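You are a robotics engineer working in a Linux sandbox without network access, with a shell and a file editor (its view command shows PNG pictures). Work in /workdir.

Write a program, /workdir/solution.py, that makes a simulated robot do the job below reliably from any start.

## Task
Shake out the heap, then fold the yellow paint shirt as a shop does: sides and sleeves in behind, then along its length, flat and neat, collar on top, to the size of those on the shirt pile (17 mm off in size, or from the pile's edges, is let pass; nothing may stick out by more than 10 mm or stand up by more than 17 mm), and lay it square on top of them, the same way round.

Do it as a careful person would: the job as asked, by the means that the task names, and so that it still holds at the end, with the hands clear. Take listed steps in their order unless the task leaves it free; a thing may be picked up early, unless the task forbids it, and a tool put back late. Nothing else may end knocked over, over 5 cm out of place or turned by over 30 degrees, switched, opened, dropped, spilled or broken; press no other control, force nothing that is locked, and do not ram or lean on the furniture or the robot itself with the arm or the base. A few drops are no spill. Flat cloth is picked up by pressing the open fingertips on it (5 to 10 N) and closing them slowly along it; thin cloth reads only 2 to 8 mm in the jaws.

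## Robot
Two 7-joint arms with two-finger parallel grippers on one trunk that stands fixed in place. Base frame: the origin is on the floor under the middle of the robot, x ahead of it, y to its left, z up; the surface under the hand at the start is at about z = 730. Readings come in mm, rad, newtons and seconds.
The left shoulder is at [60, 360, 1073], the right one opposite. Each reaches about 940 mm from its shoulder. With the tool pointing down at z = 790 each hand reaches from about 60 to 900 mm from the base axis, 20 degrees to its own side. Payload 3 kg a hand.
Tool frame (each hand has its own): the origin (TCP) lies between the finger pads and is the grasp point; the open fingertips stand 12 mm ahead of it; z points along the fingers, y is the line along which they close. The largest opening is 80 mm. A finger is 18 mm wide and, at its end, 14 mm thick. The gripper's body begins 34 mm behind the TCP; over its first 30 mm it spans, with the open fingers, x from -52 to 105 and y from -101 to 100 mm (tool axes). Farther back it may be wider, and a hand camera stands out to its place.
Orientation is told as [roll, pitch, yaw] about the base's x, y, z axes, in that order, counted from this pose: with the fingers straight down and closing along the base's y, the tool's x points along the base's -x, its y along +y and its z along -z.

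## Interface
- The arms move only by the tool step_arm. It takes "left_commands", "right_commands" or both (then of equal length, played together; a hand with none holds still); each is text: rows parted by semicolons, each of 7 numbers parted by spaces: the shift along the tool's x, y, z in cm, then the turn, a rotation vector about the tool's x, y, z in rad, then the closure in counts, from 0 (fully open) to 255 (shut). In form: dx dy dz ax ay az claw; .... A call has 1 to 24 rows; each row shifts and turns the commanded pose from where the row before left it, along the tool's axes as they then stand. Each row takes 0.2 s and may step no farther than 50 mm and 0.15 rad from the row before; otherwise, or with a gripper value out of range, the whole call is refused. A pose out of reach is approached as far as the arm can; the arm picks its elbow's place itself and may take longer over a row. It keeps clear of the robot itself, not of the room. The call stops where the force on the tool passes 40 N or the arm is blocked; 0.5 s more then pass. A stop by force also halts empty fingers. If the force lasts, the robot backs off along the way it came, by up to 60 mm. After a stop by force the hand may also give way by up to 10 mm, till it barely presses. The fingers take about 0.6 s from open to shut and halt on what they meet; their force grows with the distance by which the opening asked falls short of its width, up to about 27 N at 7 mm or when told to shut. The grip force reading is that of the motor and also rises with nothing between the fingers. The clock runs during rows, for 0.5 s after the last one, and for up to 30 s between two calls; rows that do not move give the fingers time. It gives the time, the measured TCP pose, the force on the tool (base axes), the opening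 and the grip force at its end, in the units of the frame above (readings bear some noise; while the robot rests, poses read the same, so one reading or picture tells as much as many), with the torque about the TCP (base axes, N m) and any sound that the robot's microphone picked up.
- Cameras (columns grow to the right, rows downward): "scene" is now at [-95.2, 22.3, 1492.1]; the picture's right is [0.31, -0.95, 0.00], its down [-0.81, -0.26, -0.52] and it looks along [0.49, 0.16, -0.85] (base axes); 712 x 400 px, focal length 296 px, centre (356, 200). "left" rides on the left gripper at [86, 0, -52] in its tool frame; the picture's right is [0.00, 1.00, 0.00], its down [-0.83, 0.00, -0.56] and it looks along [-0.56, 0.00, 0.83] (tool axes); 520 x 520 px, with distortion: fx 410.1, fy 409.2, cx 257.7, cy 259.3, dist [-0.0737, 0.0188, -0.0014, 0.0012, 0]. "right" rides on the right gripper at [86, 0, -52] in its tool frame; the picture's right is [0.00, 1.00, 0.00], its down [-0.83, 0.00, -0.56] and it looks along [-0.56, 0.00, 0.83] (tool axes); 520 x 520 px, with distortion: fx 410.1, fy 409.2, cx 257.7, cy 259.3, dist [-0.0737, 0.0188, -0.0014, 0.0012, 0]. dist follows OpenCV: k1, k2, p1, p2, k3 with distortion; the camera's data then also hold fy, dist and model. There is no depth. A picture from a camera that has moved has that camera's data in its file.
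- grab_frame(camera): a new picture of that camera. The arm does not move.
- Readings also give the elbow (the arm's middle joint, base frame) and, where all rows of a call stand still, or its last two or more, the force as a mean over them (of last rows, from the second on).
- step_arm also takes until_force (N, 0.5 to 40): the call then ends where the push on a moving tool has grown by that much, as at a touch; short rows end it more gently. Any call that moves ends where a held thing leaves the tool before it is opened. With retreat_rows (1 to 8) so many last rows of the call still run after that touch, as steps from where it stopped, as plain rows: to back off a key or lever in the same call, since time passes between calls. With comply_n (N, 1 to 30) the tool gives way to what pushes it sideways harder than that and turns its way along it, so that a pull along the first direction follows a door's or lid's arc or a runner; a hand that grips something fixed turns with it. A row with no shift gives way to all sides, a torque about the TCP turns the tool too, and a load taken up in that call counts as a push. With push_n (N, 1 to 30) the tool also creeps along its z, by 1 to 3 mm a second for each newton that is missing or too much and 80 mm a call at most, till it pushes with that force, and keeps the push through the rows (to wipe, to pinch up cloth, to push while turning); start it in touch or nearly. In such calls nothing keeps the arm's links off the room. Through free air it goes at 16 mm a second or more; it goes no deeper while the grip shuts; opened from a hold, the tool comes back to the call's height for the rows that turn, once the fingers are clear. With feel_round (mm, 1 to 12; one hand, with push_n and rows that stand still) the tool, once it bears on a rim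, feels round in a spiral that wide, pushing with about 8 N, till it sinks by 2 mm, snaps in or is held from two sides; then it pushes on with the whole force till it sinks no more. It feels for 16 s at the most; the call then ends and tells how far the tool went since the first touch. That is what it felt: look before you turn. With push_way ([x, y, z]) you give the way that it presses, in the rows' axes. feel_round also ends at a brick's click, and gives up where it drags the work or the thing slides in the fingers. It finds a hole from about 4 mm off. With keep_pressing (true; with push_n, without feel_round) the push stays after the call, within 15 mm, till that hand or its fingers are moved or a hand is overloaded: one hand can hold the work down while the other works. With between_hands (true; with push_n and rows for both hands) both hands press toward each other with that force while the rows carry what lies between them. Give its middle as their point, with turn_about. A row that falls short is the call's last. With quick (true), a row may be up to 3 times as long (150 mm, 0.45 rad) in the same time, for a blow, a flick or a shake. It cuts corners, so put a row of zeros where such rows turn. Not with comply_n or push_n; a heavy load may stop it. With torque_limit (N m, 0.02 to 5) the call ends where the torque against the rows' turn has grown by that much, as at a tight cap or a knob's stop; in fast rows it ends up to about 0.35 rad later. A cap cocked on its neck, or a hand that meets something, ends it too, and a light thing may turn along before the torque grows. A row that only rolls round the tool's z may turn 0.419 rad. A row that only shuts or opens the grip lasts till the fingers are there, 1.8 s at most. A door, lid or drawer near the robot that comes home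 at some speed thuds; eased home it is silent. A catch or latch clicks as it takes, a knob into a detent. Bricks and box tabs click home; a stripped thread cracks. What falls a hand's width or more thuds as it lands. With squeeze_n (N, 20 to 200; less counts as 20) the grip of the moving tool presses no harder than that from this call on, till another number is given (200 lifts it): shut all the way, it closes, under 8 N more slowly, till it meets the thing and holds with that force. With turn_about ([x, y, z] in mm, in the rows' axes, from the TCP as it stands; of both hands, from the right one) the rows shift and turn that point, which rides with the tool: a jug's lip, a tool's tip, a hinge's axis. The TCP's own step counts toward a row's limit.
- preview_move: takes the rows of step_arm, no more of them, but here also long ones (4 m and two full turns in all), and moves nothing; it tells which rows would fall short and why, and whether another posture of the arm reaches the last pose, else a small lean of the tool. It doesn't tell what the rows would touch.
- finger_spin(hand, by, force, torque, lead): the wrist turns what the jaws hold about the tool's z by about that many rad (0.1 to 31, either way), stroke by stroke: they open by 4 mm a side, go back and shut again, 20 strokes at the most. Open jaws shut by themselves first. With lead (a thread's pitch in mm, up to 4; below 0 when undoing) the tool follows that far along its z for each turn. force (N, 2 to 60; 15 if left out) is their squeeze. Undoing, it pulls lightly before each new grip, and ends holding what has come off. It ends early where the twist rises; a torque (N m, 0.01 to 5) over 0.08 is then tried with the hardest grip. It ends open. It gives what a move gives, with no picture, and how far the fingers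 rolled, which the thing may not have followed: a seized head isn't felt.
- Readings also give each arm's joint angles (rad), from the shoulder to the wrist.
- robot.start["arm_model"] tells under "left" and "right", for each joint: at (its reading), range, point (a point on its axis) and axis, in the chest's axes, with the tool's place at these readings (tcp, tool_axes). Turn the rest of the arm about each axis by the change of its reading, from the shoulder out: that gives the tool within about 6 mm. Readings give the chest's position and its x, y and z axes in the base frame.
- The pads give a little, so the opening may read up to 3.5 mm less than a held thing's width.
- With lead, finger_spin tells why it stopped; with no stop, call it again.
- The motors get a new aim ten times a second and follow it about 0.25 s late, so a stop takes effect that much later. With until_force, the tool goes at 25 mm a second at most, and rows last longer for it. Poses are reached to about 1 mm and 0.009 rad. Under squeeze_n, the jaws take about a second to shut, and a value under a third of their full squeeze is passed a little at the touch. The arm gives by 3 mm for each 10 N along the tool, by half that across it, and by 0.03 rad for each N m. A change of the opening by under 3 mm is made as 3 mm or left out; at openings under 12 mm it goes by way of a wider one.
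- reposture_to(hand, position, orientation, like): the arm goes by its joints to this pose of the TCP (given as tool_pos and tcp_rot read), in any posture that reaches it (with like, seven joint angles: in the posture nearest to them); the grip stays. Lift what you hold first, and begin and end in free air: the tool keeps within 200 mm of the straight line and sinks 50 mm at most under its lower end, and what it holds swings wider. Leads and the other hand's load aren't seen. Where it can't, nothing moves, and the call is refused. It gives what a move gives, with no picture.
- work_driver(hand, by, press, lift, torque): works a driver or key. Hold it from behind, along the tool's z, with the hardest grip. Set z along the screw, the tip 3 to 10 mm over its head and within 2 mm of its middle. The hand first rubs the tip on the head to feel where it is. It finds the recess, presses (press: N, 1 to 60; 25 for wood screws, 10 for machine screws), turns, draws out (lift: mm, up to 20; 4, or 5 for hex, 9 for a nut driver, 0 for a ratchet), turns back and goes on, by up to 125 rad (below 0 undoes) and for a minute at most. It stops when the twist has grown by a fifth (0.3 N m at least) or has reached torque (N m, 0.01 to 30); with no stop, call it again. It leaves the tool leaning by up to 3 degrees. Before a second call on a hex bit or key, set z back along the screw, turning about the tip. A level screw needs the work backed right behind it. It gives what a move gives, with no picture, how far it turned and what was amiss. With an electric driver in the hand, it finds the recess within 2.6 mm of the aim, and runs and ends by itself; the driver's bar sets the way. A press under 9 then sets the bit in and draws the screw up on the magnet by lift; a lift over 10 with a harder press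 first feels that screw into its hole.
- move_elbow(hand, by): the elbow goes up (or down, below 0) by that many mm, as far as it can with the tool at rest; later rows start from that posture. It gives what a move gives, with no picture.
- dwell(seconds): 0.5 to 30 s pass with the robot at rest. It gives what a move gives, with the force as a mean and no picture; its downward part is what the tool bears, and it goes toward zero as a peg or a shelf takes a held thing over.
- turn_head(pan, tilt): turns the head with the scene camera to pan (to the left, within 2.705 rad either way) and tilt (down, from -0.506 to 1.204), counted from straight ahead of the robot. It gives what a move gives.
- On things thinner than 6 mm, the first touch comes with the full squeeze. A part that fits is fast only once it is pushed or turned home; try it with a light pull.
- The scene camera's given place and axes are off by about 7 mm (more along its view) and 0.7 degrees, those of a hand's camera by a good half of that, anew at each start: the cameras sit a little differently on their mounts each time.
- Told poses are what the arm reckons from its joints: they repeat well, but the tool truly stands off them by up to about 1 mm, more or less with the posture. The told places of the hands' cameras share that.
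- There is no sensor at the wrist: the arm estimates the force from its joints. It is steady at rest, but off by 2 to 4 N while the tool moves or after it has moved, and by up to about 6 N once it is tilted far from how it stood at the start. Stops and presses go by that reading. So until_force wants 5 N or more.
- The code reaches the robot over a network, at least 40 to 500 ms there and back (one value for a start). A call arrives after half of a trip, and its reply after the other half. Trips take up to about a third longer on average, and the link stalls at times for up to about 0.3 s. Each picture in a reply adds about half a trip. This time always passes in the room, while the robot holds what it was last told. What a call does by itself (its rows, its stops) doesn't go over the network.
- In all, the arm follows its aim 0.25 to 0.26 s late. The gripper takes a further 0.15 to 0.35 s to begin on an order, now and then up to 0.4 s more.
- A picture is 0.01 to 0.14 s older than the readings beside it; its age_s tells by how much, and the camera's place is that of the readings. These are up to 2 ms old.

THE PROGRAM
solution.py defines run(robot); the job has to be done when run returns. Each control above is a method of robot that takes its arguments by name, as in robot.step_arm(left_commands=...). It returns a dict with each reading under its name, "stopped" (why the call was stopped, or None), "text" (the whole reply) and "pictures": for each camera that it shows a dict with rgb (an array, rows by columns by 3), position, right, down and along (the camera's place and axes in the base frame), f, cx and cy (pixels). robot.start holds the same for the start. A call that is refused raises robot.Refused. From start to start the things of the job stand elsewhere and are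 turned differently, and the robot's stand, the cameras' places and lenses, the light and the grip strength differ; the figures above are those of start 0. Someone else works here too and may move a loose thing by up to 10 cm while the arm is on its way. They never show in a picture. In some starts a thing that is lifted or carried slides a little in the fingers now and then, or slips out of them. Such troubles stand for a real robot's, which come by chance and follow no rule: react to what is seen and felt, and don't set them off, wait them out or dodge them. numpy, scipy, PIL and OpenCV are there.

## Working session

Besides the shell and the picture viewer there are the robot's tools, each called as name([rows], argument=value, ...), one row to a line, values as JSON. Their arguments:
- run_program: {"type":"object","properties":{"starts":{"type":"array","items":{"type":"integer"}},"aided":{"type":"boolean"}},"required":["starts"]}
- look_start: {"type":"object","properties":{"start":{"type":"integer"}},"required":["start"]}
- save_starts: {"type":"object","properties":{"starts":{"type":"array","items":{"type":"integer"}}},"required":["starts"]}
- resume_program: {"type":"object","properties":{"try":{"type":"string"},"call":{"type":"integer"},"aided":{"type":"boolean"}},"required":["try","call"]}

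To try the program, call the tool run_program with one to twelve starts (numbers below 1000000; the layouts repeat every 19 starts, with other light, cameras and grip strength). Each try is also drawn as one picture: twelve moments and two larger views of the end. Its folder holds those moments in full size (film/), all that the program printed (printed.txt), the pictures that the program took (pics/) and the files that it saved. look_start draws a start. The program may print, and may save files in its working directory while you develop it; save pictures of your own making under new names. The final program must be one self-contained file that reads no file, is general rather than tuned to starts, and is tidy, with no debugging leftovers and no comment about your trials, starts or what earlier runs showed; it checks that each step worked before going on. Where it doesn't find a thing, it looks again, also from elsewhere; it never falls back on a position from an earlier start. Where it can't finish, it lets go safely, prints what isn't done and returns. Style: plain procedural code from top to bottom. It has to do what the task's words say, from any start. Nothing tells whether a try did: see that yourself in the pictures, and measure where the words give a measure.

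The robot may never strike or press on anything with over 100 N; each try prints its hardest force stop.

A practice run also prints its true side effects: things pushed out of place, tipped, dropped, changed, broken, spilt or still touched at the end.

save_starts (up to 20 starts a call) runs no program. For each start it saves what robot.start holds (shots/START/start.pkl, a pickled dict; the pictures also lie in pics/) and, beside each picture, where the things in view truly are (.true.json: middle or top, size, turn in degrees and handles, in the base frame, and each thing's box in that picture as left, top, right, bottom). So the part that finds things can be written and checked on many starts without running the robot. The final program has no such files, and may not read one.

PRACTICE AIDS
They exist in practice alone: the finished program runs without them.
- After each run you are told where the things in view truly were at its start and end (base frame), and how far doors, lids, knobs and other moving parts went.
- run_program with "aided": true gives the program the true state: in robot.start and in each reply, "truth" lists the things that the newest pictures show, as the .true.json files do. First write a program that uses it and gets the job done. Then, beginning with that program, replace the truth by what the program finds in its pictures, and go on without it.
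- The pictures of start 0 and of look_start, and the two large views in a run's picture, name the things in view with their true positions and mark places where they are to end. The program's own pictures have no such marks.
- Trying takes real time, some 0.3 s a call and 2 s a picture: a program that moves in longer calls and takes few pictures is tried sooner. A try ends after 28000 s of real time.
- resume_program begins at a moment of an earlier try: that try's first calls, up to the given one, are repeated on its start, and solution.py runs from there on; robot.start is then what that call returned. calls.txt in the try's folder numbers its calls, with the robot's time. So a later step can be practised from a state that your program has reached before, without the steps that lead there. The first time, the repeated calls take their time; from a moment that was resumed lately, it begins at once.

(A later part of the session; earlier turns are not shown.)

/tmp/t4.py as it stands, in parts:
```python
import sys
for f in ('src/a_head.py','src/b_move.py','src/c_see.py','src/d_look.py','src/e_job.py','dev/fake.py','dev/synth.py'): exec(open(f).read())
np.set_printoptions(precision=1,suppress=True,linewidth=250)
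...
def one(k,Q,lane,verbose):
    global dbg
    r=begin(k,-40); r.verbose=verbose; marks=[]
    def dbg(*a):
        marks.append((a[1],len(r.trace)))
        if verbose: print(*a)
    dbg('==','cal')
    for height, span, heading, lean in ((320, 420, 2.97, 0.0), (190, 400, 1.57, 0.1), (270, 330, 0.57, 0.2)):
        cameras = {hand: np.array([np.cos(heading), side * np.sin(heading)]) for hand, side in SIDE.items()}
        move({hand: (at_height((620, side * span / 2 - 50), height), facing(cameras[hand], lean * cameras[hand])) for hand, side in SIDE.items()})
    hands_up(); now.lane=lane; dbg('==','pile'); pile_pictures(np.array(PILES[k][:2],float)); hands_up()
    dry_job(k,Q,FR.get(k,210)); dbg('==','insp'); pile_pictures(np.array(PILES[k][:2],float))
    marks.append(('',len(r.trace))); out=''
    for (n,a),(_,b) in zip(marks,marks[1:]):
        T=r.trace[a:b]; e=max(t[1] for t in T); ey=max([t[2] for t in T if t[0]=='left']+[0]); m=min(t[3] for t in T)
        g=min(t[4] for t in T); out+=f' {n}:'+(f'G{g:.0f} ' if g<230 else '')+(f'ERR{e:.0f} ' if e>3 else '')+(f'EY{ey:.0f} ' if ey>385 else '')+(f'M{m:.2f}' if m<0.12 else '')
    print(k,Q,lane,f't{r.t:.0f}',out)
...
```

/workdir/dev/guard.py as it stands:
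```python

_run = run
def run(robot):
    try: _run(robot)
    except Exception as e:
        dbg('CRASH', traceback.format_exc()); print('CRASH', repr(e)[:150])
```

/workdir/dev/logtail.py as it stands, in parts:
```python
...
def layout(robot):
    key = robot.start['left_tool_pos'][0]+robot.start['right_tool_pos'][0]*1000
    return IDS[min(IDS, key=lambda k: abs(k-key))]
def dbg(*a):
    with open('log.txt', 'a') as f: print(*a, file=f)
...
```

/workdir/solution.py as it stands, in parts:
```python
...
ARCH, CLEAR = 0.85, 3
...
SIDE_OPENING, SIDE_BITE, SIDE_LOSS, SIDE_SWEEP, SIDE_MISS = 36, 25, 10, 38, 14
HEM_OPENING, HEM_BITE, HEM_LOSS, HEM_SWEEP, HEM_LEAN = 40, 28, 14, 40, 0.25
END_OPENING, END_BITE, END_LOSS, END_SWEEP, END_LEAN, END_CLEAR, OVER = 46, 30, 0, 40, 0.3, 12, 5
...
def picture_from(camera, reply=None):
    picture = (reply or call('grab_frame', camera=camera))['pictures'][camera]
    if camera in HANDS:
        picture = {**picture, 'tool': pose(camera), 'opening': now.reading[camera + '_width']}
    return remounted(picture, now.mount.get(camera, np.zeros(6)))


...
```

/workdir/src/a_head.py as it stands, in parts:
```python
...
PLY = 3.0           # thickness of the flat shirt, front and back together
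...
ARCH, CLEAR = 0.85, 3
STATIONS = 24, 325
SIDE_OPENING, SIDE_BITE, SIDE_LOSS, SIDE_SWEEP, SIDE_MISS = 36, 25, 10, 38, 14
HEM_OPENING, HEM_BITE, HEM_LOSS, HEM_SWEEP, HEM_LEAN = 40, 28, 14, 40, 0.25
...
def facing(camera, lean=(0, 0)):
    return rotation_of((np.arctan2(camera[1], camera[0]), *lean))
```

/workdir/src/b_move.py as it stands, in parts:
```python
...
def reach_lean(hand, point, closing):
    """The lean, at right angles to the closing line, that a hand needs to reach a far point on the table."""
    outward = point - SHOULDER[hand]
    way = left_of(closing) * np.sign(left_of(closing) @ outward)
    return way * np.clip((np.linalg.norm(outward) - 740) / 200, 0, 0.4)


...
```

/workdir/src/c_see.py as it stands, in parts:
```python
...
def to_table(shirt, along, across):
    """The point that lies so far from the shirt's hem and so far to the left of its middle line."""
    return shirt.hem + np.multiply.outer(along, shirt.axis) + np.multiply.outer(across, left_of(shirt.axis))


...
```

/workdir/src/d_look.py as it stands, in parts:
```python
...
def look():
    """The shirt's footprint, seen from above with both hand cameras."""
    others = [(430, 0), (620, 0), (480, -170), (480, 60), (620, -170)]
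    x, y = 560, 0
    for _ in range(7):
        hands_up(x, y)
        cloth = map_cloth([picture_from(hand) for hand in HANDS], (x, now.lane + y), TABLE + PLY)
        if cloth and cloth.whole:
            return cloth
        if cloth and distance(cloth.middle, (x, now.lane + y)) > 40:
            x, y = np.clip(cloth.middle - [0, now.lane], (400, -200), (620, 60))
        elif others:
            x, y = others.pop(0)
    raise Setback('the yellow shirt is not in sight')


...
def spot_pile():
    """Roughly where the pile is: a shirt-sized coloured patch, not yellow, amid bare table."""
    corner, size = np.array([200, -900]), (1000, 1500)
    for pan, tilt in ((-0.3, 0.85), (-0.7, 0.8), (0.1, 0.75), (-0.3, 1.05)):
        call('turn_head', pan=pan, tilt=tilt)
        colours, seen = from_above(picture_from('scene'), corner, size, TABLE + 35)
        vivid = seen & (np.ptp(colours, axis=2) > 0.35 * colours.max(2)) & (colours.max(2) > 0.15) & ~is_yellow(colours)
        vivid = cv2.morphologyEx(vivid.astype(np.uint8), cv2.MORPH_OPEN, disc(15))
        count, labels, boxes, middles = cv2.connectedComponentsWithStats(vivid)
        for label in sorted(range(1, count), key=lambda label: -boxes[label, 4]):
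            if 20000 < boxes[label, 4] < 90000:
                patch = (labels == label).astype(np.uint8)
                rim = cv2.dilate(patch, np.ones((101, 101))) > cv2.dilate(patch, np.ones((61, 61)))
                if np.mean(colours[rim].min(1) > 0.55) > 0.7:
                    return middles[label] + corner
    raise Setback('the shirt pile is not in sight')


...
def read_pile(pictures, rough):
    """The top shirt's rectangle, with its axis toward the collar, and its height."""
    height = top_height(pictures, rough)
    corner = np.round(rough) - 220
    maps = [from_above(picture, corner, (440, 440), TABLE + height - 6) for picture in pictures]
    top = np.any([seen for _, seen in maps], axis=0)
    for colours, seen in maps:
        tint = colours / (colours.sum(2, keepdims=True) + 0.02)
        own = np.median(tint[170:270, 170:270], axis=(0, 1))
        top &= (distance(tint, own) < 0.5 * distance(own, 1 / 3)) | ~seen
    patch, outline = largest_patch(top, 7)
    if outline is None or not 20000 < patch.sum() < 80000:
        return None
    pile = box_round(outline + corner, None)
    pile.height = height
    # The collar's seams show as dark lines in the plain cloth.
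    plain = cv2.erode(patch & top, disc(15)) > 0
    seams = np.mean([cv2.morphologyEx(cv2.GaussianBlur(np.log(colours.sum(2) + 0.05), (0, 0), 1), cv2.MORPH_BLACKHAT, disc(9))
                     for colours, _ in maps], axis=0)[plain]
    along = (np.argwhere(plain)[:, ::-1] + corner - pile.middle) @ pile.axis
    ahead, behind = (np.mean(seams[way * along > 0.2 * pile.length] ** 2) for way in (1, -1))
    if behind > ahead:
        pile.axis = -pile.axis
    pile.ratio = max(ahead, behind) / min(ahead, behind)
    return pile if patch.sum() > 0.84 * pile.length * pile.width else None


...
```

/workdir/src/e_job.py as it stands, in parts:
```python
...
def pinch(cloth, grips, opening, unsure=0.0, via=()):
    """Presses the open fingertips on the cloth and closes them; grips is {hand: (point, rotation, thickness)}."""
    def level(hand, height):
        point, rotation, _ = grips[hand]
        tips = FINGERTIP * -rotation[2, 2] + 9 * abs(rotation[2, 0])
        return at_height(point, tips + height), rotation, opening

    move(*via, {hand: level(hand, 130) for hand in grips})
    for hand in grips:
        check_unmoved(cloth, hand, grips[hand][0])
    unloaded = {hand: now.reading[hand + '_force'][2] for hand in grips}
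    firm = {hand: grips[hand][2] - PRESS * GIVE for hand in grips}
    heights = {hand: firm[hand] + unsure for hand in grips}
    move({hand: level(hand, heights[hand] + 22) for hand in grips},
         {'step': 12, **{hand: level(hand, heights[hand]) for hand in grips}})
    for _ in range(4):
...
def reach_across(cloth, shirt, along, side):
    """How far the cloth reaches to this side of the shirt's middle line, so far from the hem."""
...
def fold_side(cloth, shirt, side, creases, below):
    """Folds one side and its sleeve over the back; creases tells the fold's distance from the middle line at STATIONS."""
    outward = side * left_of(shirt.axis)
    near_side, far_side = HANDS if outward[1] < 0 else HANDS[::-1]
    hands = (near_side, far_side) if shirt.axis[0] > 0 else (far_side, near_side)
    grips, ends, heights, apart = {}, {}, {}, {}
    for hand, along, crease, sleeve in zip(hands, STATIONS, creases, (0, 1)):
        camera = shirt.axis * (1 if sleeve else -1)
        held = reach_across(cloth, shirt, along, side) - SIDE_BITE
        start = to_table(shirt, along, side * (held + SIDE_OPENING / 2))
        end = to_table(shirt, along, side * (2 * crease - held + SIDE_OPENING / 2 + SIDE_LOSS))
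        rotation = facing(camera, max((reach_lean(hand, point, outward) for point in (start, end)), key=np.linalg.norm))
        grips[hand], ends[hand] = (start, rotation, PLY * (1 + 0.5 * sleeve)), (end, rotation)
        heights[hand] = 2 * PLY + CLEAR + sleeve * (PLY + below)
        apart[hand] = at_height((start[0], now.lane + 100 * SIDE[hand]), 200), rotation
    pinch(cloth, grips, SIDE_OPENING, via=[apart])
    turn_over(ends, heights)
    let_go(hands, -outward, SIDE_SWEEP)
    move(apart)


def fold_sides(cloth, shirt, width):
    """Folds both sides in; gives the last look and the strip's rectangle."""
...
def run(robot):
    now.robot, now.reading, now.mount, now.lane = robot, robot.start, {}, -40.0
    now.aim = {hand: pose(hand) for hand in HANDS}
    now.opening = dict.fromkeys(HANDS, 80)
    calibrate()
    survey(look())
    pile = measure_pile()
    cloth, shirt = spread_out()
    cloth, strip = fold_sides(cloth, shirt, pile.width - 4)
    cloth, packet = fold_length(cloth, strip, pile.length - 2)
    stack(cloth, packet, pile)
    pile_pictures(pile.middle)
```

```bash
cd /workdir; python - <<'E'
s=open('src/d_look.py').read()
s=s.replace("    pile.ratio = max(ahead, behind) / min(ahead, behind)\n","")
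open('src/d_look.py','w').write(s)
s=open('src/e_job.py').read()
old=s[s.index("    for hand, along, crease, sleeve in zip(hands"):s.index("        heights[hand] = 2 * PLY + CLEAR")]
new='''    away = shirt.axis * np.sign(shirt.axis[0])
    for hand, along, crease, sleeve in zip(hands, STATIONS, creases, (0, 1)):
        held = reach_across(cloth, shirt, along, side) - SIDE_BITE
        start = to_table(shirt, along, side * (held + SIDE_OPENING / 2))
        end = to_table(shirt, along, side * (2 * crease - held + SIDE_OPENING / 2 + SIDE_LOSS))
        lean = max((reach_lean(hand, point, outward) for point in (start, end)), key=np.linalg.norm)
        rotation = facing(away, DUCK * away if hand == near_side else lean)
        grips[hand], ends[hand] = (start, rotation, PLY * (1 + 0.5 * sleeve)), (end, rotation)
'''
s=s.replace(old,new)
s=s.replace("{hand: level(hand, 130) for hand in grips})","{hand: level(hand, 110) for hand in grips})")
s=s.replace("fold_sides(cloth, shirt, pile.width - 4)","fold_sides(cloth, shirt, pile.width + 3)").replace("strip, pile.length - 2)","strip, pile.length + 3)")
open('src/e_job.py','w').write(s)
s=open('src/a_head.py').read()
s=s.replace("STATIONS = 24, 325\n","STATIONS, DUCK = (24, 325), 0.32\n")
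open('src/a_head.py','w').write(s)
t=open('/tmp/t4.py').read()
t=t.replace("if g<230","if g<150")
open('/tmp/t4.py','w').write(t)
E
for a in "5 0 -1" "15 0 -60" "17 0 -60" "0 1 -60" "11 1 10" "12 0 -60" "16 1 -60"; do python /tmp/t4.py $a | tail -1; done; python /tmp/t4.py 17 0 -60 | sed -n '/== s1/,/== stack/p' | cut -c1-230
```

```text
5 0 -1.0 t134  cal: pile: r1: r2: s1:G139  s2: len: stack: insp:
15 0 -60.0 t136  cal: pile: r1: r2: s1:G109  s2: len: stack: insp:
17 0 -60.0 t134  cal: pile: r1:EY394  r2: s1:G127  s2: len: stack: insp:
0 1 -60.0 t141  cal: pile: r1:EY386  r2: s1:M0.11 s2: len: stack: insp:
11 1 10.0 t142  cal: pile: r1:EY385 M0.12 r2: s1: s2: len: stack: insp:
12 0 -60.0 t135  cal: pile: r1:EY386  r2: s1:G135  s2: len: stack:M0.11 insp:
16 1 -60.0 t141  cal: pile: r1:EY400  r2: s1:M0.12 s2: len: stack: insp:
== s1
 67.6 gap127 | l [ 445 -258  854] err0 ey163..320 ex95 m0.52 dq0.18 q[ 0.6  0.9  0.6  1.5 -1.   0.9 -1.5] | r [ 746 -213  852] err0 ey-342..-323 ex117 m0.86 dq0.12 q[-0.   0.8  0.3  1.6 -0.2  0.9 -2.8]
 69.1 gap142 | l [ 445 -258  745] err0 ey137..153 ex276 m0.66 dq0.08 q[ 0.7  1.1  0.5  1.4 -1.1  0.8 -1.4] | r [ 746 -213  741] err0 ey-340..-335 ex347 m0.76 dq0.09 q[ 0.   1.   0.2  1.5 -0.3  0.7 -2.8]
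 70.0 gap161 | l [ 445 -258  745] err0 ey137..137 ex281 m0.66 dq0.00 q[ 0.7  1.1  0.5  1.4 -1.1  0.8 -1.4] | r [ 746 -213  741] err0 ey-335..-335 ex365 m0.76 dq0.00 q[ 0.   1.   0.2  1.5 -0.3  0.7 -2.8]
 72.3 gap143 | l [445 -92 754] err0 ey147..226 ex275 m0.73 dq0.12 q[ 0.4  0.7  0.4  2.  -1.3  0.5 -1.3] | r [ 746 -137  751] err0 ey-335..-301 ex357 m0.72 dq0.03 q[ 0.1  1.   0.2  1.4 -0.3  0.8 -2.7]
 73.2 gap219 | l [445 -92 754] err0 ey220..220 ex290 m0.99 dq0.00 q[ 0.4  0.7  0.4  2.  -1.3  0.5 -1.3] | r [ 746 -137  751] err0 ey-301..-301 ex365 m0.72 dq0.00 q[ 0.1  1.   0.2  1.4 -0.3  0.8 -2.7]
 74.9 gap219 | l [445 -54 824] err0 ey225..259 ex255 m0.84 dq0.10 q[ 0.3  0.5  0.5  2.2 -1.1  0.5 -1.4] | r [746 -99 821] err0 ey-295..-283 ex351 m0.68 dq0.07 q[ 0.2  0.9  0.3  1.4 -0.3  0.9 -2.6]
 76.4 gap244 | l [445  40 930] err0 ey277..308 ex134 m0.52 dq0.21 q[-0.   0.   0.7  2.5 -0.6  0.4 -1.9] | r [ 746 -160  930] err0 ey-322..-298 ex318 m0.88 dq0.06 q[ 0.1  0.7  0.3  1.5 -0.2  1.  -2.7]
 79.7 gap267 | l [ 560  140 1150] err0 ey308..322 ex96 m0.54 dq0.14 q[-0.1  0.   0.6  1.8 -0.2  1.4 -1. ] | r [ 560 -260 1150] err0 ey-342..-323 ex101 m1.02 dq0.12 q[ 0.1 -0.1  0.2  2.  -0.2  1.3 -1.2]
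== s2
 84.4 gap180 | l [746  75 853] err0 ey318..334 ex157 m0.82 dq0.12 q[-0.1  0.9  0.6  1.5 -0.7  0.8 -2.3] | r [445 120 854] err0 ey-350..-216 ex56 m0.27 dq0.16 q[ 0.6  0.5  0.3  2.1 -0.8  0.5 -1.6]
 85.9 gap186 | l [746  75 743] err0 ey320..329 ex363 m0.61 dq0.08 q[-0.   1.1  0.5  1.4 -0.8  0.7 -2.3] | r [445 120 745] err0 ey-199..-173 ex242 m0.99 dq0.10 q[ 0.7  0.7  0.2  2.  -1.   0.4 -1.4]
 86.8 gap192 | l [746  75 743] err0 ey320..320 ex375 m0.61 dq0.00 q[-0.   1.1  0.5  1.4 -0.8  0.7 -2.3] | r [445 120 745] err0 ey-173..-173 ex260 m0.99 dq0.00 q[ 0.7  0.7  0.2  2.  -1.   0.4 -1.4]
 89.1 gap189 | l [746   1 751] err0 ey274..320 ex370 m0.53 dq0.04 q[ 0.1  1.2  0.5  1.2 -0.8  0.8 -2.3] | r [445 -44 760] err0 ey-252..-187 ex223 m0.67 dq0.13 q[ 0.6  0.5  0.   2.3 -1.4  0.2 -1.2]
 90.0 gap260 | l [746   1 751] err0 ey274..274 ex371 m0.53 dq0.00 q[ 0.1  1.2  0.5  1.2 -0.8  0.8 -2.3] | r [445 -44 760] err0 ey-235..-235 ex250 m0.71 dq0.00 q[ 0.6  0.5  0.   2.3 -1.4  0.2 -1.2]
 91.7 gap259 | l [746 -37 821] err0 ey247..266 ex362 m0.46 dq0.07 q[ 0.2  1.1  0.6  1.1 -0.8  0.9 -2.3] | r [445 -82 830] err0 ey-283..-239 ex202 m0.52 dq0.21 q[ 0.5  0.3  0.1  2.5 -1.1  0.2 -1.5]
 93.0 gap295 | l [746  40 930] err0 ey280..318 ex341 m0.70 dq0.12 q[-0.   0.8  0.7  1.4 -0.7  1.  -2.3] | r [ 445 -160  930] err0 ey-342..-306 ex87 m0.27 dq0.26 q[ 0.4 -0.2  0.1  2.8 -0.5  0.3 -2.2]
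 96.3 gap265 | l [ 560  140 1150] err0 ey322..330 ex141 m0.95 dq0.12 q[-0.1  0.   0.6  1.8 -0.2  1.4 -1. ] | r [ 560 -260 1150] err0 ey-355..-344 ex58 m0.30 dq0.10 q[ 0.2 -0.1  0.1  2.  -0.2  1.3 -1.2]
== len
 99.0 gap166 | l [762   8 854] err0 ey292..335 ex173 m0.67 dq0.14 q[ 0.1  1.1  0.5  1.2 -0.3  0.9 -1.1] | r [ 762 -128  854] err0 ey-340..-302 ex131 m0.90 dq0.14 q[ 0.2  0.8  0.2  1.4  0.2  0.8 -1.4]
100.5 gap166 | l [762   8 746] err0 ey279..288 ex371 m0.46 dq0.09 q[ 0.1  1.3  0.5  1.  -0.3  0.8 -1.1] | r [ 762 -128  746] err0 ey-299..-295 ex352 m0.69 dq0.09 q[ 0.2  1.   0.2  1.4  0.2  0.7 -1.5]
101.4 gap166 | l [762   8 746] err0 ey279..279 ex375 m0.46 dq0.00 q[ 0.1  1.3  0.5  1.  -0.3  0.8 -1.1] | r [ 762 -128  746] err0 ey-295..-295 ex367 m0.69 dq0.00 q[ 0.2  1.   0.2  1.4  0.2  0.7 -1.5]
104.9 gap166 | l [426   8 766] err0 ey282..333 ex246 m0.55 dq0.15 q[ 0.2  0.6  0.5  2.4 -0.3  0.1 -0.7] | r [ 426 -128  766] err0 ey-317..-298 ex182 m0.42 dq0.14 q[ 0.1  0.4  0.5  2.6  0.7  0.  -1.7]
105.8 gap166 | l [426   8 766] err0 ey282..282 ex283 m0.62 dq0.00 q[ 0.2  0.6  0.5  2.4 -0.3  0.1 -0.7] | r [ 426 -128  766] err0 ey-301..-301 ex254 m0.44 dq0.00 q[ 0.1  0.4  0.5  2.6  0.7  0.  -1.7]
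107.5 gap166 | l [386   8 836] err0 ey270..311 ex226 m0.47 dq0.19 q[-0.   0.3  0.8  2.6 -0.2  0.2 -0.7] | r [ 386 -128  836] err0 ey-308..-303 ex159 m0.28 dq0.16 q[ 0.   0.1  0.6  2.8  0.7  0.2 -1.6]
110.0 gap188 | l [ 560  140 1150] err0 ey305..326 ex106 m0.49 dq0.17 q[-0.5  0.   1.   1.8 -0.3  1.4 -1. ] | r [ 560 -260 1150] err0 ey-329..-315 ex64 m0.30 dq0.22 q[-0.2 -0.1  0.5  2.  -0.2  1.3 -1.3]
   reposture left [-0.   0.   0.5  1.8 -0.2  1.4 -1. ]
== stack
```

```bash
cd /workdir; cat > dev/snaps.py <<'E'
def snap(tag, hands):
    for h in hands:
        p = picture_from(h); cv2.imwrite(f's{COUNT[0]:03d}_{tag}_{h}.jpg', p['rgb'][..., ::-1])
_pinch, _let_go = pinch, let_go
def pinch(cloth, grips, *a, **k):
    _pinch(cloth, grips, *a, **k); snap('pinch', grips)
def let_go(hands, *a, **k):
    snap('held', hands); _let_go(hands, *a, **k); snap('free', hands)
E
cat > dev/v8.py <<'E'
SIDE_MISS, FLAT, ROUNDS = 999, (8, 24), 5
VAR = {2: dict(SIDE_SWEEP=0, HEM_SWEEP=0, END_SWEEP=0), 4: dict(ARCH=0.6), 5: dict(SIDE_OPENING=50, SIDE_BITE=36, HEM_OPENING=54, HEM_BITE=40),
       6: dict(STATIONS=(24, 350)), 7: dict(STATIONS=(45, 300)), 9: dict(CLEAR=-1), 10: dict(CLEAR=9), 11: dict(SIDE_SWEEP=20, HEM_SWEEP=20, END_SWEEP=20),
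       12: dict(END_BITE=46, END_OPENING=70)}
_job = run
def run(robot):
    k = layout(robot); dbg('LAYOUT', k, VAR.get(k)); globals().update(VAR.get(k, {}))
    _job(robot)
E
cat src/[a-e]_*.py dev/logtail.py dev/snaps.py dev/v8.py dev/guard.py > solution.py; python -c "import solution"
```

```text
(no output)
```

run_program(starts=[20,21,23,24,25,26,28,29,30,19,34,31], aided=true)

```text
start 20: the program ran to its end; ended at 121 s after 93 calls; force stops 0; side effects: shirt is still touched; picture: runs/008_start20/film.png
truly, at the start (base frame, mm): yellow paint shirt middle [441.0, 77.0, 762.0], its own corners (two of the hem, then the upper outer ends) [[362.0, 73.0, 731.0], [434.0, 82.0, 731.0], [490.0, -21.0, 731.0], [386.0, 154.0, 731.0]], the middle of its top edge [525.0, 55.0, 735.0], 20% lying open; laundry tray middle [647.0, 418.0, 755.0], turned -15.0 degrees; folded purple paint shirt middle [656.0, -439.0, 761.0], turned -59.0 degrees
truly, at the end (base frame, mm): yellow paint shirt middle [583.0, -14.0, 744.0], its own corners (two of the hem, then the upper outer ends) [[799.0, 72.0, 788.0], [797.0, -73.0, 746.0], [548.0, -73.0, 750.0], [490.0, 113.0, 823.0]], the middle of its top edge [381.0, -29.0, 732.0], 67% lying open; laundry tray middle [647.0, 418.0, 755.0], turned -15.0 degrees
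CRASH Setback('a move was out of reach')

start 21: the program ran to its end; ended at 179 s after 143 calls; force stops 0; side effects: none; picture: runs/008_start21/film.png
truly, at the start (base frame, mm): yellow paint shirt middle [391.0, 27.0, 762.0], its own corners (two of the hem, then the upper outer ends) [[312.0, 23.0, 731.0], [384.0, 32.0, 731.0], [440.0, -71.0, 731.0], [336.0, 104.0, 731.0]], the middle of its top edge [475.0, 5.0, 735.0], 20% lying open; folded purple paint shirt middle [579.0, -509.0, 761.0], turned -123.0 degrees; laundry tray middle [654.0, 416.0, 755.0], turned 1.0 degrees; folded teal paint shirt middle [572.0, -511.0, 740.0], turned -126.0 degrees
truly, at the end (base frame, mm): yellow paint shirt middle [591.0, -506.0, 787.0], its own corners (two of the hem, then the upper outer ends) [[656.0, -487.0, 773.0], [586.0, -571.0, 788.0], [685.0, -605.0, 803.0], [709.0, -472.0, 732.0]], the middle of its top edge [664.0, -581.0, 773.0], 29% lying open; folded purple paint shirt middle [579.0, -509.0, 761.0], turned -123.0 degrees; folded teal paint shirt middle [572.0, -511.0, 740.0], turned -126.0 degrees; laundry tray middle [654.0, 416.0, 755.0], turned 1.0 degrees

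start 23: the program ran to its end; ended at 163 s after 129 calls; force stops 0; side effects: shirt is still touched; picture: runs/008_start23/film.png
truly, at the start (base frame, mm): yellow paint shirt middle [391.0, 27.0, 762.0], its own corners (two of the hem, then the upper outer ends) [[312.0, 23.0, 731.0], [384.0, 32.0, 731.0], [440.0, -71.0, 731.0], [336.0, 104.0, 731.0]], the middle of its top edge [475.0, 5.0, 735.0], 20% lying open; laundry tray middle [590.0, 397.0, 755.0], turned 10.0 degrees
truly, at the end (base frame, mm): yellow paint shirt middle [589.0, -79.0, 738.0], its own corners (two of the hem, then the upper outer ends) [[775.0, -35.0, 759.0], [780.0, -121.0, 743.0], [484.0, -190.0, 735.0], [468.0, 26.0, 738.0]], the middle of its top edge [390.0, -98.0, 732.0], 57% lying open; folded purple paint shirt middle [647.0, -500.0, 761.0], turned -77.0 degrees; folded teal paint shirt middle [650.0, -502.0, 740.0], turned -79.0 degrees; laundry tray middle [590.0, 397.0, 755.0], turned 10.0 degrees
CRASH Setback('a move was out of reach')

start 24: the program ran to its end; ended at 32 s after 27 calls; force stops 1, the hardest at 42 N; side effects: shirt is still touched; picture: runs/008_start24/film.png
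truly, at the start (base frame, mm): yellow paint shirt middle [391.0, 127.0, 762.0], its own corners (two of the hem, then the upper outer ends) [[312.0, 123.0, 731.0], [384.0, 132.0, 731.0], [440.0, 29.0, 731.0], [336.0, 204.0, 731.0]], the middle of its top edge [475.0, 105.0, 735.0], 20% lying open; laundry tray middle [637.0, 504.0, 755.0], turned 1.0 degrees
truly, at the end (base frame, mm): yellow paint shirt middle [391.0, 127.0, 757.0], its own corners (two of the hem, then the upper outer ends) [[312.0, 123.0, 731.0], [384.0, 128.0, 731.0], [443.0, 33.0, 743.0], [336.0, 202.0, 740.0]], the middle of its top edge [476.0, 105.0, 735.0], 18% lying open; laundry tray middle [637.0, 504.0, 755.0], turned 1.0 degrees
CRASH Setback('stopped in row 1 (left hand): the force on the tool passed its limit at 42 N (the readings are from after the stop); the commanded pose is no

start 25: the program ran to its end; ended at 245 s after 141 calls; force stops 0; side effects: none; picture: runs/008_start25/film.png
truly, at the start (base frame, mm): yellow paint shirt middle [441.0, 27.0, 762.0], its own corners (two of the hem, then the upper outer ends) [[362.0, 23.0, 731.0], [434.0, 32.0, 731.0], [490.0, -71.0, 731.0], [386.0, 104.0, 731.0]], the middle of its top edge [525.0, 5.0, 735.0], 20% lying open; laundry tray middle [669.0, 366.0, 755.0], turned 13.0 degrees; folded purple paint shirt middle [731.0, -506.0, 761.0], turned -81.0 degrees
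truly, at the end (base frame, mm): yellow paint shirt middle [766.0, -505.0, 788.0], its own corners (two of the hem, then the upper outer ends) [[852.0, -454.0, 772.0], [855.0, -568.0, 753.0], [869.0, -520.0, 741.0], [762.0, -459.0, 792.0]], the middle of its top edge [842.0, -496.0, 772.0], 27% lying open; folded purple paint shirt middle [731.0, -506.0, 761.0], turned -81.0 degrees; folded teal paint shirt middle [733.0, -508.0, 740.0], turned -84.0 degrees; laundry tray middle [669.0, 366.0, 755.0], turned 13.0 degrees

start 26: the program ran to its end; ended at 227 s after 139 calls; force stops 0; side effects: none; picture: runs/008_start26/film.png
truly, at the start (base frame, mm): yellow paint shirt middle [391.0, 27.0, 762.0], its own corners (two of the hem, then the upper outer ends) [[312.0, 23.0, 731.0], [384.0, 32.0, 731.0], [440.0, -71.0, 731.0], [336.0, 104.0, 731.0]], the middle of its top edge [475.0, 5.0, 735.0], 20% lying open; laundry tray middle [565.0, 417.0, 755.0], turned 1.0 degrees; folded purple paint shirt middle [691.0, -539.0, 761.0], turned -105.0 degrees; folded teal paint shirt middle [687.0, -548.0, 740.0], turned -108.0 degrees
truly, at the end (base frame, mm): yellow paint shirt middle [723.0, -538.0, 791.0], its own corners (two of the hem, then the upper outer ends) [[781.0, -503.0, 774.0], [718.0, -605.0, 796.0], [810.0, -612.0, 780.0], [820.0, -517.0, 755.0]], the middle of its top edge [808.0, -571.0, 769.0], 25% lying open; folded purple paint shirt middle [691.0, -539.0, 761.0], turned -105.0 degrees; folded teal paint shirt middle [687.0, -548.0, 740.0], turned -108.0 degrees; laundry tray middle [565.0, 417.0, 755.0], turned 1.0 degrees

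start 28: the program ran to its end; ended at 151 s after 106 calls; force stops 0; side effects: shirt is still touched; picture: runs/008_start28/film.png
truly, at the start (base frame, mm): yellow paint shirt middle [391.0, 27.0, 762.0], its own corners (two of the hem, then the upper outer ends) [[312.0, 23.0, 731.0], [384.0, 32.0, 731.0], [440.0, -71.0, 731.0], [336.0, 104.0, 731.0]], the middle of its top edge [475.0, 5.0, 735.0], 20% lying open; laundry tray middle [612.0, 386.0, 755.0], turned 3.0 degrees; folded purple paint shirt middle [592.0, -507.0, 761.0], turned -57.0 degrees
truly, at the end (base frame, mm): yellow paint shirt middle [588.0, -73.0, 738.0], its own corners (two of the hem, then the upper outer ends) [[805.0, -13.0, 743.0], [797.0, -103.0, 747.0], [486.0, -191.0, 732.0], [465.0, -42.0, 747.0]], the middle of its top edge [388.0, -76.0, 732.0], 57% lying open; laundry tray middle [612.0, 386.0, 755.0], turned 3.0 degrees; folded purple paint shirt middle [592.0, -507.0, 761.0], turned -57.0 degrees
CRASH Setback('a move was out of reach')

start 29: the program ran to its end; ended at 217 s after 139 calls; force stops 0; side effects: none; picture: runs/008_start29/film.png
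truly, at the start (base frame, mm): yellow paint shirt middle [391.0, 77.0, 762.0], its own corners (two of the hem, then the upper outer ends) [[312.0, 73.0, 731.0], [384.0, 82.0, 731.0], [440.0, -21.0, 731.0], [336.0, 154.0, 731.0]], the middle of its top edge [475.0, 55.0, 735.0], 20% lying open; laundry tray middle [643.0, 429.0, 755.0], turned 9.0 degrees; folded purple paint shirt middle [607.0, -491.0, 761.0], turned -105.0 degrees
truly, at the end (base frame, mm): yellow paint shirt middle [645.0, -502.0, 788.0], its own corners (two of the hem, then the upper outer ends) [[724.0, -497.0, 771.0], [697.0, -606.0, 739.0], [761.0, -511.0, 776.0], [746.0, -445.0, 743.0]], the middle of its top edge [685.0, -528.0, 773.0], 29% lying open; folded purple paint shirt middle [607.0, -491.0, 761.0], turned -105.0 degrees; folded teal paint shirt middle [603.0, -499.0, 740.0], turned -108.0 degrees; laundry tray middle [643.0, 429.0, 755.0], turned 9.0 degrees

start 30: the program ran to its end; ended at 187 s after 141 calls; force stops 0; side effects: none; picture: runs/008_start30/film.png
truly, at the start (base frame, mm): yellow paint shirt middle [391.0, 127.0, 762.0], its own corners (two of the hem, then the upper outer ends) [[312.0, 123.0, 731.0], [384.0, 132.0, 731.0], [440.0, 29.0, 731.0], [336.0, 204.0, 731.0]], the middle of its top edge [475.0, 105.0, 735.0], 20% lying open
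truly, at the end (base frame, mm): yellow paint shirt middle [669.0, -406.0, 788.0], its own corners (two of the hem, then the upper outer ends) [[698.0, -331.0, 782.0], [746.0, -433.0, 773.0], [778.0, -452.0, 741.0], [728.0, -327.0, 749.0]], the middle of its top edge [726.0, -399.0, 774.0], 27% lying open; folded purple paint shirt middle [634.0, -423.0, 761.0], turned -71.0 degrees; folded teal paint shirt middle [636.0, -428.0, 740.0], turned -74.0 degrees

start 19: the program ran to its end; ended at 32 s after 27 calls; force stops 1, the hardest at 40 N; side effects: shirt is still touched; picture: runs/008_start19/film.png
truly, at the start (base frame, mm): yellow paint shirt middle [385.0, 59.0, 762.0], its own corners (two of the hem, then the upper outer ends) [[464.0, 63.0, 731.0], [392.0, 54.0, 731.0], [336.0, 157.0, 731.0], [440.0, -18.0, 731.0]], the middle of its top edge [301.0, 81.0, 735.0], 20% lying open; laundry tray middle [623.0, 415.0, 755.0], turned -12.0 degrees
truly, at the end (base frame, mm): yellow paint shirt middle [385.0, 59.0, 758.0], its own corners (two of the hem, then the upper outer ends) [[464.0, 63.0, 731.0], [392.0, 54.0, 731.0], [336.0, 157.0, 732.0], [440.0, -17.0, 731.0]], the middle of its top edge [301.0, 81.0, 735.0], 20% lying open; laundry tray middle [623.0, 415.0, 755.0], turned -12.0 degrees
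CRASH Setback('stopped in row 1 (left hand): the force on the tool passed its limit at 40 N (the readings are from after the stop); the commanded pose is no

start 34: the program ran to its end; ended at 151 s after 104 calls; force stops 0; side effects: none; picture: runs/008_start34/film.png
truly, at the start (base frame, mm): yellow paint shirt middle [541.0, 27.0, 762.0], its own corners (two of the hem, then the upper outer ends) [[462.0, 23.0, 731.0], [534.0, 32.0, 731.0], [590.0, -71.0, 731.0], [486.0, 104.0, 731.0]], the middle of its top edge [625.0, 5.0, 735.0], 20% lying open; laundry tray middle [786.0, 411.0, 755.0], turned 0.0 degrees
truly, at the end (base frame, mm): yellow paint shirt middle [604.0, -49.0, 738.0], its own corners (two of the hem, then the upper outer ends) [[820.0, -6.0, 748.0], [815.0, -90.0, 747.0], [521.0, -32.0, 744.0], [514.0, 4.0, 761.0]], the middle of its top edge [404.0, -62.0, 733.0], 56% lying open; laundry tray middle [786.0, 411.0, 755.0], turned 0.0 degrees; folded teal paint shirt middle [806.0, -541.0, 740.0], turned -116.0 degrees
CRASH Setback('a move was out of reach')

start 31: the program ran to its end; ended at 137 s after 110 calls; force stops 0; side effects: none; picture: runs/008_start31/film.png
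truly, at the start (base frame, mm): yellow paint shirt middle [391.0, 27.0, 762.0], its own corners (two of the hem, then the upper outer ends) [[312.0, 23.0, 731.0], [384.0, 32.0, 731.0], [440.0, -71.0, 731.0], [336.0, 104.0, 731.0]], the middle of its top edge [475.0, 5.0, 735.0], 20% lying open; laundry tray middle [643.0, 382.0, 755.0], turned -17.0 degrees
truly, at the end (base frame, mm): yellow paint shirt middle [580.0, -64.0, 738.0], its own corners (two of the hem, then the upper outer ends) [[796.0, -36.0, 754.0], [800.0, -104.0, 745.0], [482.0, -160.0, 736.0], [497.0, -5.0, 755.0]], the middle of its top edge [378.0, -65.0, 732.0], 57% lying open; laundry tray middle [643.0, 382.0, 755.0], turned -17.0 degrees
CRASH Setback('a move was out of reach')
```

```bash
cd /workdir; for d in runs/008_start*; do echo "== $d"; grep -hE "LAYOUT|     !" $d/log.txt | grep -v "as much as was asked" | cut -c1-230; done; cat > dev/looks.py <<'E'
"""usage: looks.py out run starts... : one row of top views per start"""
import pickle,glob,sys,cv2,numpy as np
from PIL import Image
ns={}
exec(''.join(open(f).read() for f in sorted(glob.glob('/workdir/src/[a-e]_*.py'))),ns)
def top(pics,mid,z,size=(560,520),k=None):
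    corner=np.round(np.subtract(mid,np.divide(size,2)))
    m=[ns['from_above'](p,corner,size,z) for p in pics]
    if k is not None: c=m[k][0]
    else:
        w=[s[...,None]*1.0 for _,s in m]; c=sum(a*b for (a,_),b in zip(m,w))/np.maximum(sum(w),1e-3)
    return np.ascontiguousarray(np.rot90(np.clip(c*205,0,255).astype(np.uint8)[::-1],1))
if __name__=='__main__':
    out,run,scale,first=sys.argv[1],sys.argv[2],float(sys.argv[3]),int(sys.argv[4]); rows=[]
    for s in sys.argv[5:]:
        row=[]
        fs=sorted(glob.glob(f'/workdir/runs/{run}_start{s}/[0-9]*.pkl'))
        for f in fs[first:]:
            d=pickle.load(open(f,'rb'))
            if 'look' in f:
                c=ns['map_cloth'](d[0],d[2],d[3]); im=top(d[0],c.middle if c else d[2],733,k=0)
            else: im=top(d[0],d[2],775,k=0)
            im=cv2.resize(im,None,fx=scale,fy=scale,interpolation=cv2.INTER_AREA)
            cv2.putText(im,f'{s}:{f[-11:-4]}',(3,14),0,0.5,(0,0,255),1); row.append(im)
        if row: rows.append(np.hstack(row))
    W=max(r.shape[1] for r in rows)
    Image.fromarray(np.vstack([np.pad(r,((0,0),(0,W-r.shape[1]),(0,0))) for r in rows])).save(out)
E
python dev/looks.py /tmp/a.png 008 0.5 3 21 25 26 29 30
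```

```text
== runs/008_start19
LAYOUT 1 None
     ! stopped in row 1 (left hand): the force on the tool passed its limit at 40 N (the readings are from after the stop); the commanded pose is now the measured one
== runs/008_start20
LAYOUT 18 None
     ! right hand out of reach, approached as far as the arm can: row 4 (row 4: the arm would meet the other arm; short by 41.0 mm and 0.0 rad)
== runs/008_start21
LAYOUT 15 None
== runs/008_start23
LAYOUT 6 {'STATIONS': (24, 350)}
     ! left hand out of reach, approached as far as the arm can: row 3 (row 3: the arm is stretched; short by 11.0 mm and 0.0 rad)
== runs/008_start24
LAYOUT 5 {'SIDE_OPENING': 50, 'SIDE_BITE': 36, 'HEM_OPENING': 54, 'HEM_BITE': 40}
     ! stopped in row 1 (left hand): the force on the tool passed its limit at 42 N (the readings are from after the stop); the commanded pose is now the measured one
== runs/008_start25
LAYOUT 16 None
== runs/008_start26
LAYOUT 9 {'CLEAR': -1}
== runs/008_start28
LAYOUT 6 {'STATIONS': (24, 350)}
     ! left hand out of reach, approached as far as the arm can: row 4 (row 4: the arm is stretched; short by 12.0 mm and 0.0 rad)
== runs/008_start29
LAYOUT 18 None
== runs/008_start30
LAYOUT 1 None
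== runs/008_start31
LAYOUT 6 {'STATIONS': (24, 350)}
     ! left hand out of reach, approached as far as the arm can: row 3 (row 3: the arm is stretched; short by 11.0 mm and 0.0 rad)
== runs/008_start34
LAYOUT 16 None
     ! left hand out of reach, approached as far as the arm can: row 11 (row 11: the arm is stretched; short by 11.0 mm and 0.0 rad)
```

View /tmp/a.png

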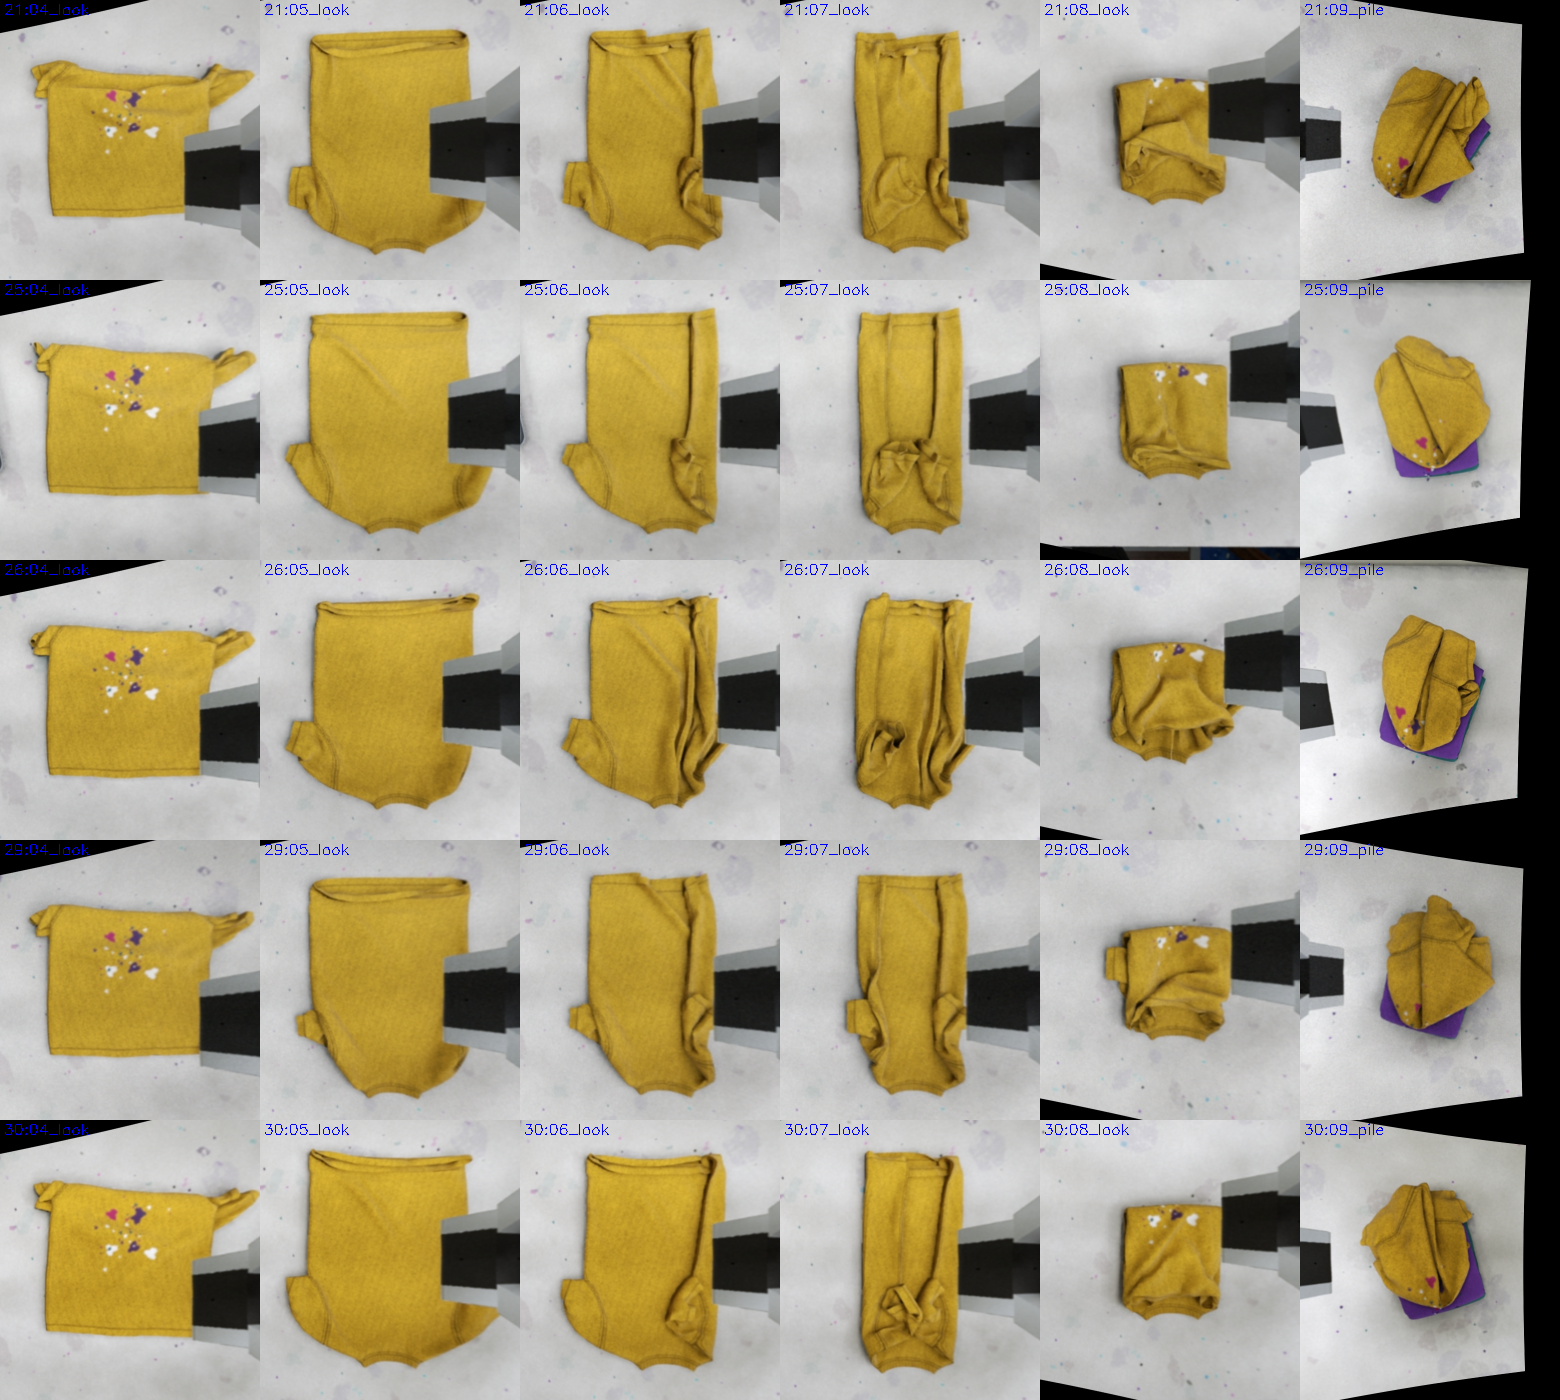

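```bash
cd /workdir; for s in 21 25 30; do echo == $s; grep -E "^\[|   T |RES (box|fit|reach)" runs/008_start$s/log.txt | awk '/^\[/{l=$0} /   T /{t=$0} /RES/{if(t!=p){print l; print t; p=t}; print}' | cut -c1-200 | tail -32; done | head -110; python dev/looks.py /tmp/a.png 008 0.55 3 20 23 28 31 34
```

```text
== 21
[18] t=19.9 real=52 grab_frame right measure_pile>pile_pictures>picture_from
     T top_z=841 own_corners=[[312, 23, 731], [384, 32, 731], [440, -71, 731], [336, 104, 731]] lies_open=0.2 neck=[475, 5, 735]
RES box_round {'middle': [580.1, -508.8], 'axis': [-0.843, 0.538], 'length': 221.3, 'width': 180.7}
[44] t=57.9 real=868 grab_frame right spread_out>look>picture_from
     T top_z=769 own_corners=[[495, 142, 732], [503, -173, 738], [764, -237, 741], [781, 160, 739]] lies_open=0.65 neck=[676, -17, 732]
RES fit_body {'hem': [492.9, -14.7], 'axis': [0.999, 0.04], 'miss': 24.0, 'worst': 130.0}
[65] t=86.3 real=1270 grab_frame right spread_out>look>picture_from
     T top_z=762 own_corners=[[779, 117, 748], [788, -181, 747], [523, -233, 731], [469, 147, 737]] lies_open=0.93 neck=[372, -53, 732]
RES fit_body {'hem': [801.9, -35.6], 'axis': [-0.999, -0.036], 'miss': 3.3, 'worst': 8.8}
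RES reach_across 152.2573358689513
RES reach_across 184.09925344759517
[84] t=105.9 real=1449 grab_frame right fold_sides>look>picture_from
     T top_z=768 own_corners=[[788, 106, 748], [787, -89, 755], [515, -92, 759], [470, 147, 738]] lies_open=0.74 neck=[379, -57, 732]
RES reach_across 94.32599330252349
RES reach_across 102.89125287628036
RES reach_across 145.5206720629098
RES reach_across 145.5206720629098
RES reach_across 206.58743720684015
[103] t=129.8 real=1694 grab_frame right fold_sides>look>picture_from
     T top_z=771 own_corners=[[795, 23, 738], [789, -96, 754], [524, -109, 752], [490, -52, 744]] lies_open=0.6 neck=[381, -54, 732]
RES box_round {'middle': [591.7, -40.6], 'axis': [-1.0, -0.014], 'length': 439.2, 'width': 214.7}
[122] t=148.6 real=1832 grab_frame right fold_length>look>picture_from
     T top_z=780 own_corners=[[440, 25, 751], [436, -107, 754], [535, -106, 750], [499, -53, 744]] lies_open=0.34 neck=[391, -56, 732]
RES box_round {'middle': [506.8, -44.6], 'axis': [-1.0, -0.016], 'length': 249.3, 'width': 211.9}
== 25
[18] t=26.4 real=60 grab_frame right measure_pile>pile_pictures>picture_from
     T top_z=841 own_corners=[[362, 23, 731], [434, 32, 731], [490, -71, 731], [386, 104, 731]] lies_open=0.2 neck=[525, 5, 735]
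RES box_round {'middle': [729.7, -508.1], 'axis': [0.986, 0.164], 'length': 220.6, 'width': 180.0}
[44] t=74.8 real=1041 grab_frame right spread_out>look>picture_from
     T top_z=760 own_corners=[[505, 127, 732], [502, -186, 740], [761, -260, 738], [783, 141, 741]] lies_open=0.65 neck=[687, -37, 732]
RES fit_body {'hem': [498.9, -28.7], 'axis': [1.0, -0.012], 'miss': 25.1, 'worst': 130.2}
[65] t=113.2 real=1467 grab_frame right spread_out>look>picture_from
     T top_z=762 own_corners=[[795, 104, 744], [797, -195, 747], [511, -203, 731], [519, 105, 733]] lies_open=0.91 neck=[379, -56, 732]
RES fit_body {'hem': [807.4, -51.1], 'axis': [-1.0, -0.021], 'miss': 2.4, 'worst': 7.9}
RES reach_across 153.77855714648416
RES reach_across 179.04634627511373
[84] t=143.9 real=1721 grab_frame right fold_sides>look>picture_from
     T top_z=766 own_corners=[[795, 95, 741], [794, -106, 739], [512, -111, 742], [519, 104, 733]] lies_open=0.74 neck=[378, -69, 732]
RES reach_across 101.28730741447919
RES reach_across 97.5648845331253
RES reach_across 145.24451513627974
RES reach_across 145.24451513627974
RES reach_across 176.1827511758998
[103] t=174.9 real=1940 grab_frame right fold_sides>look>picture_from
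     T top_z=765 own_corners=[[805, -5, 750], [798, -98, 739], [515, -106, 743], [525, -11, 748]] lies_open=0.56 neck=[382, -60, 732]
RES box_round {'middle': [595.7, -51.1], 'axis': [-1.0, -0.011], 'length': 446.7, 'width': 201.0}
[124] t=206.0 real=2141 grab_frame right fold_length>look>picture_from
     T top_z=772 own_corners=[[417, 2, 742], [414, -99, 747], [528, -103, 742], [541, -10, 747]] lies_open=0.29 neck=[396, -55, 732]
RES box_round {'middle': [502.6, -49.1], 'axis': [-1.0, 0.022], 'length': 228.5, 'width': 198.5}
== 30
[18] t=21.4 real=57 grab_frame right measure_pile>pile_pictures>picture_from
     T top_z=841 own_corners=[[312, 123, 731], [384, 132, 731], [440, 29, 731], [336, 204, 731]] lies_open=0.2 neck=[475, 105, 735]
RES box_round {'middle': [632.1, -425.9], 'axis': [0.944, 0.329], 'length': 221.1, 'width': 181.8}
[44] t=58.8 real=850 grab_frame right spread_out>look>picture_from
     T top_z=762 own_corners=[[509, 203, 733], [496, -108, 742], [766, -190, 746], [788, 207, 742]] lies_open=0.66 neck=[666, 36, 732]
RES fit_body {'hem': [497.2, 46.5], 'axis': [0.999, -0.049], 'miss': 24.5, 'worst': 127.6}
[66] t=84.9 real=1210 grab_frame right spread_out>look>picture_from
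     T top_z=758 own_corners=[[775, 175, 755], [758, -131, 755], [481, -206, 731], [499, 196, 736]] lies_open=0.9 neck=[367, 16, 732]
RES fit_body {'hem': [776.9, 13.4], 'axis': [-1.0, 0.013], 'miss': 4.9, 'worst': 13.9}
RES reach_across 151.57654409328103
RES reach_across 210.3914522662312
[85] t=107.1 real=1410 grab_frame right fold_sides>look>picture_from
     T top_z=763 own_corners=[[774, 165, 755], [778, -60, 740], [465, -21, 745], [499, 195, 735]] lies_open=0.74 neck=[368, 4, 732]
RES reach_across 120.65868148877693
RES reach_across 108.29594433741852
RES reach_across 150.2884585652109
RES reach_across 150.2884585652109
RES reach_across 180.5585500860047
[104] t=132.4 real=1674 grab_frame right fold_sides>look>picture_from
     T top_z=772 own_corners=[[790, 27, 734], [784, -43, 740], [473, -21, 740], [495, 30, 749]] lies_open=0.54 neck=[373, 16, 732]
RES box_round {'middle': [579.8, 10.9], 'axis': [-0.999, 0.047], 'length': 440.3, 'width': 192.4}
[122] t=157.3 real=1902 grab_frame right fold_length>look>picture_from
     T top_z=777 own_corners=[[408, 55, 746], [409, -36, 757], [489, -25, 740], [504, 30, 744]] lies_open=0.28 neck=[388, 9, 732]
RES box_round {'middle': [490.5, 9.5], 'axis': [-1.0, -0.0], 'length': 229.0, 'width': 191.0}
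```

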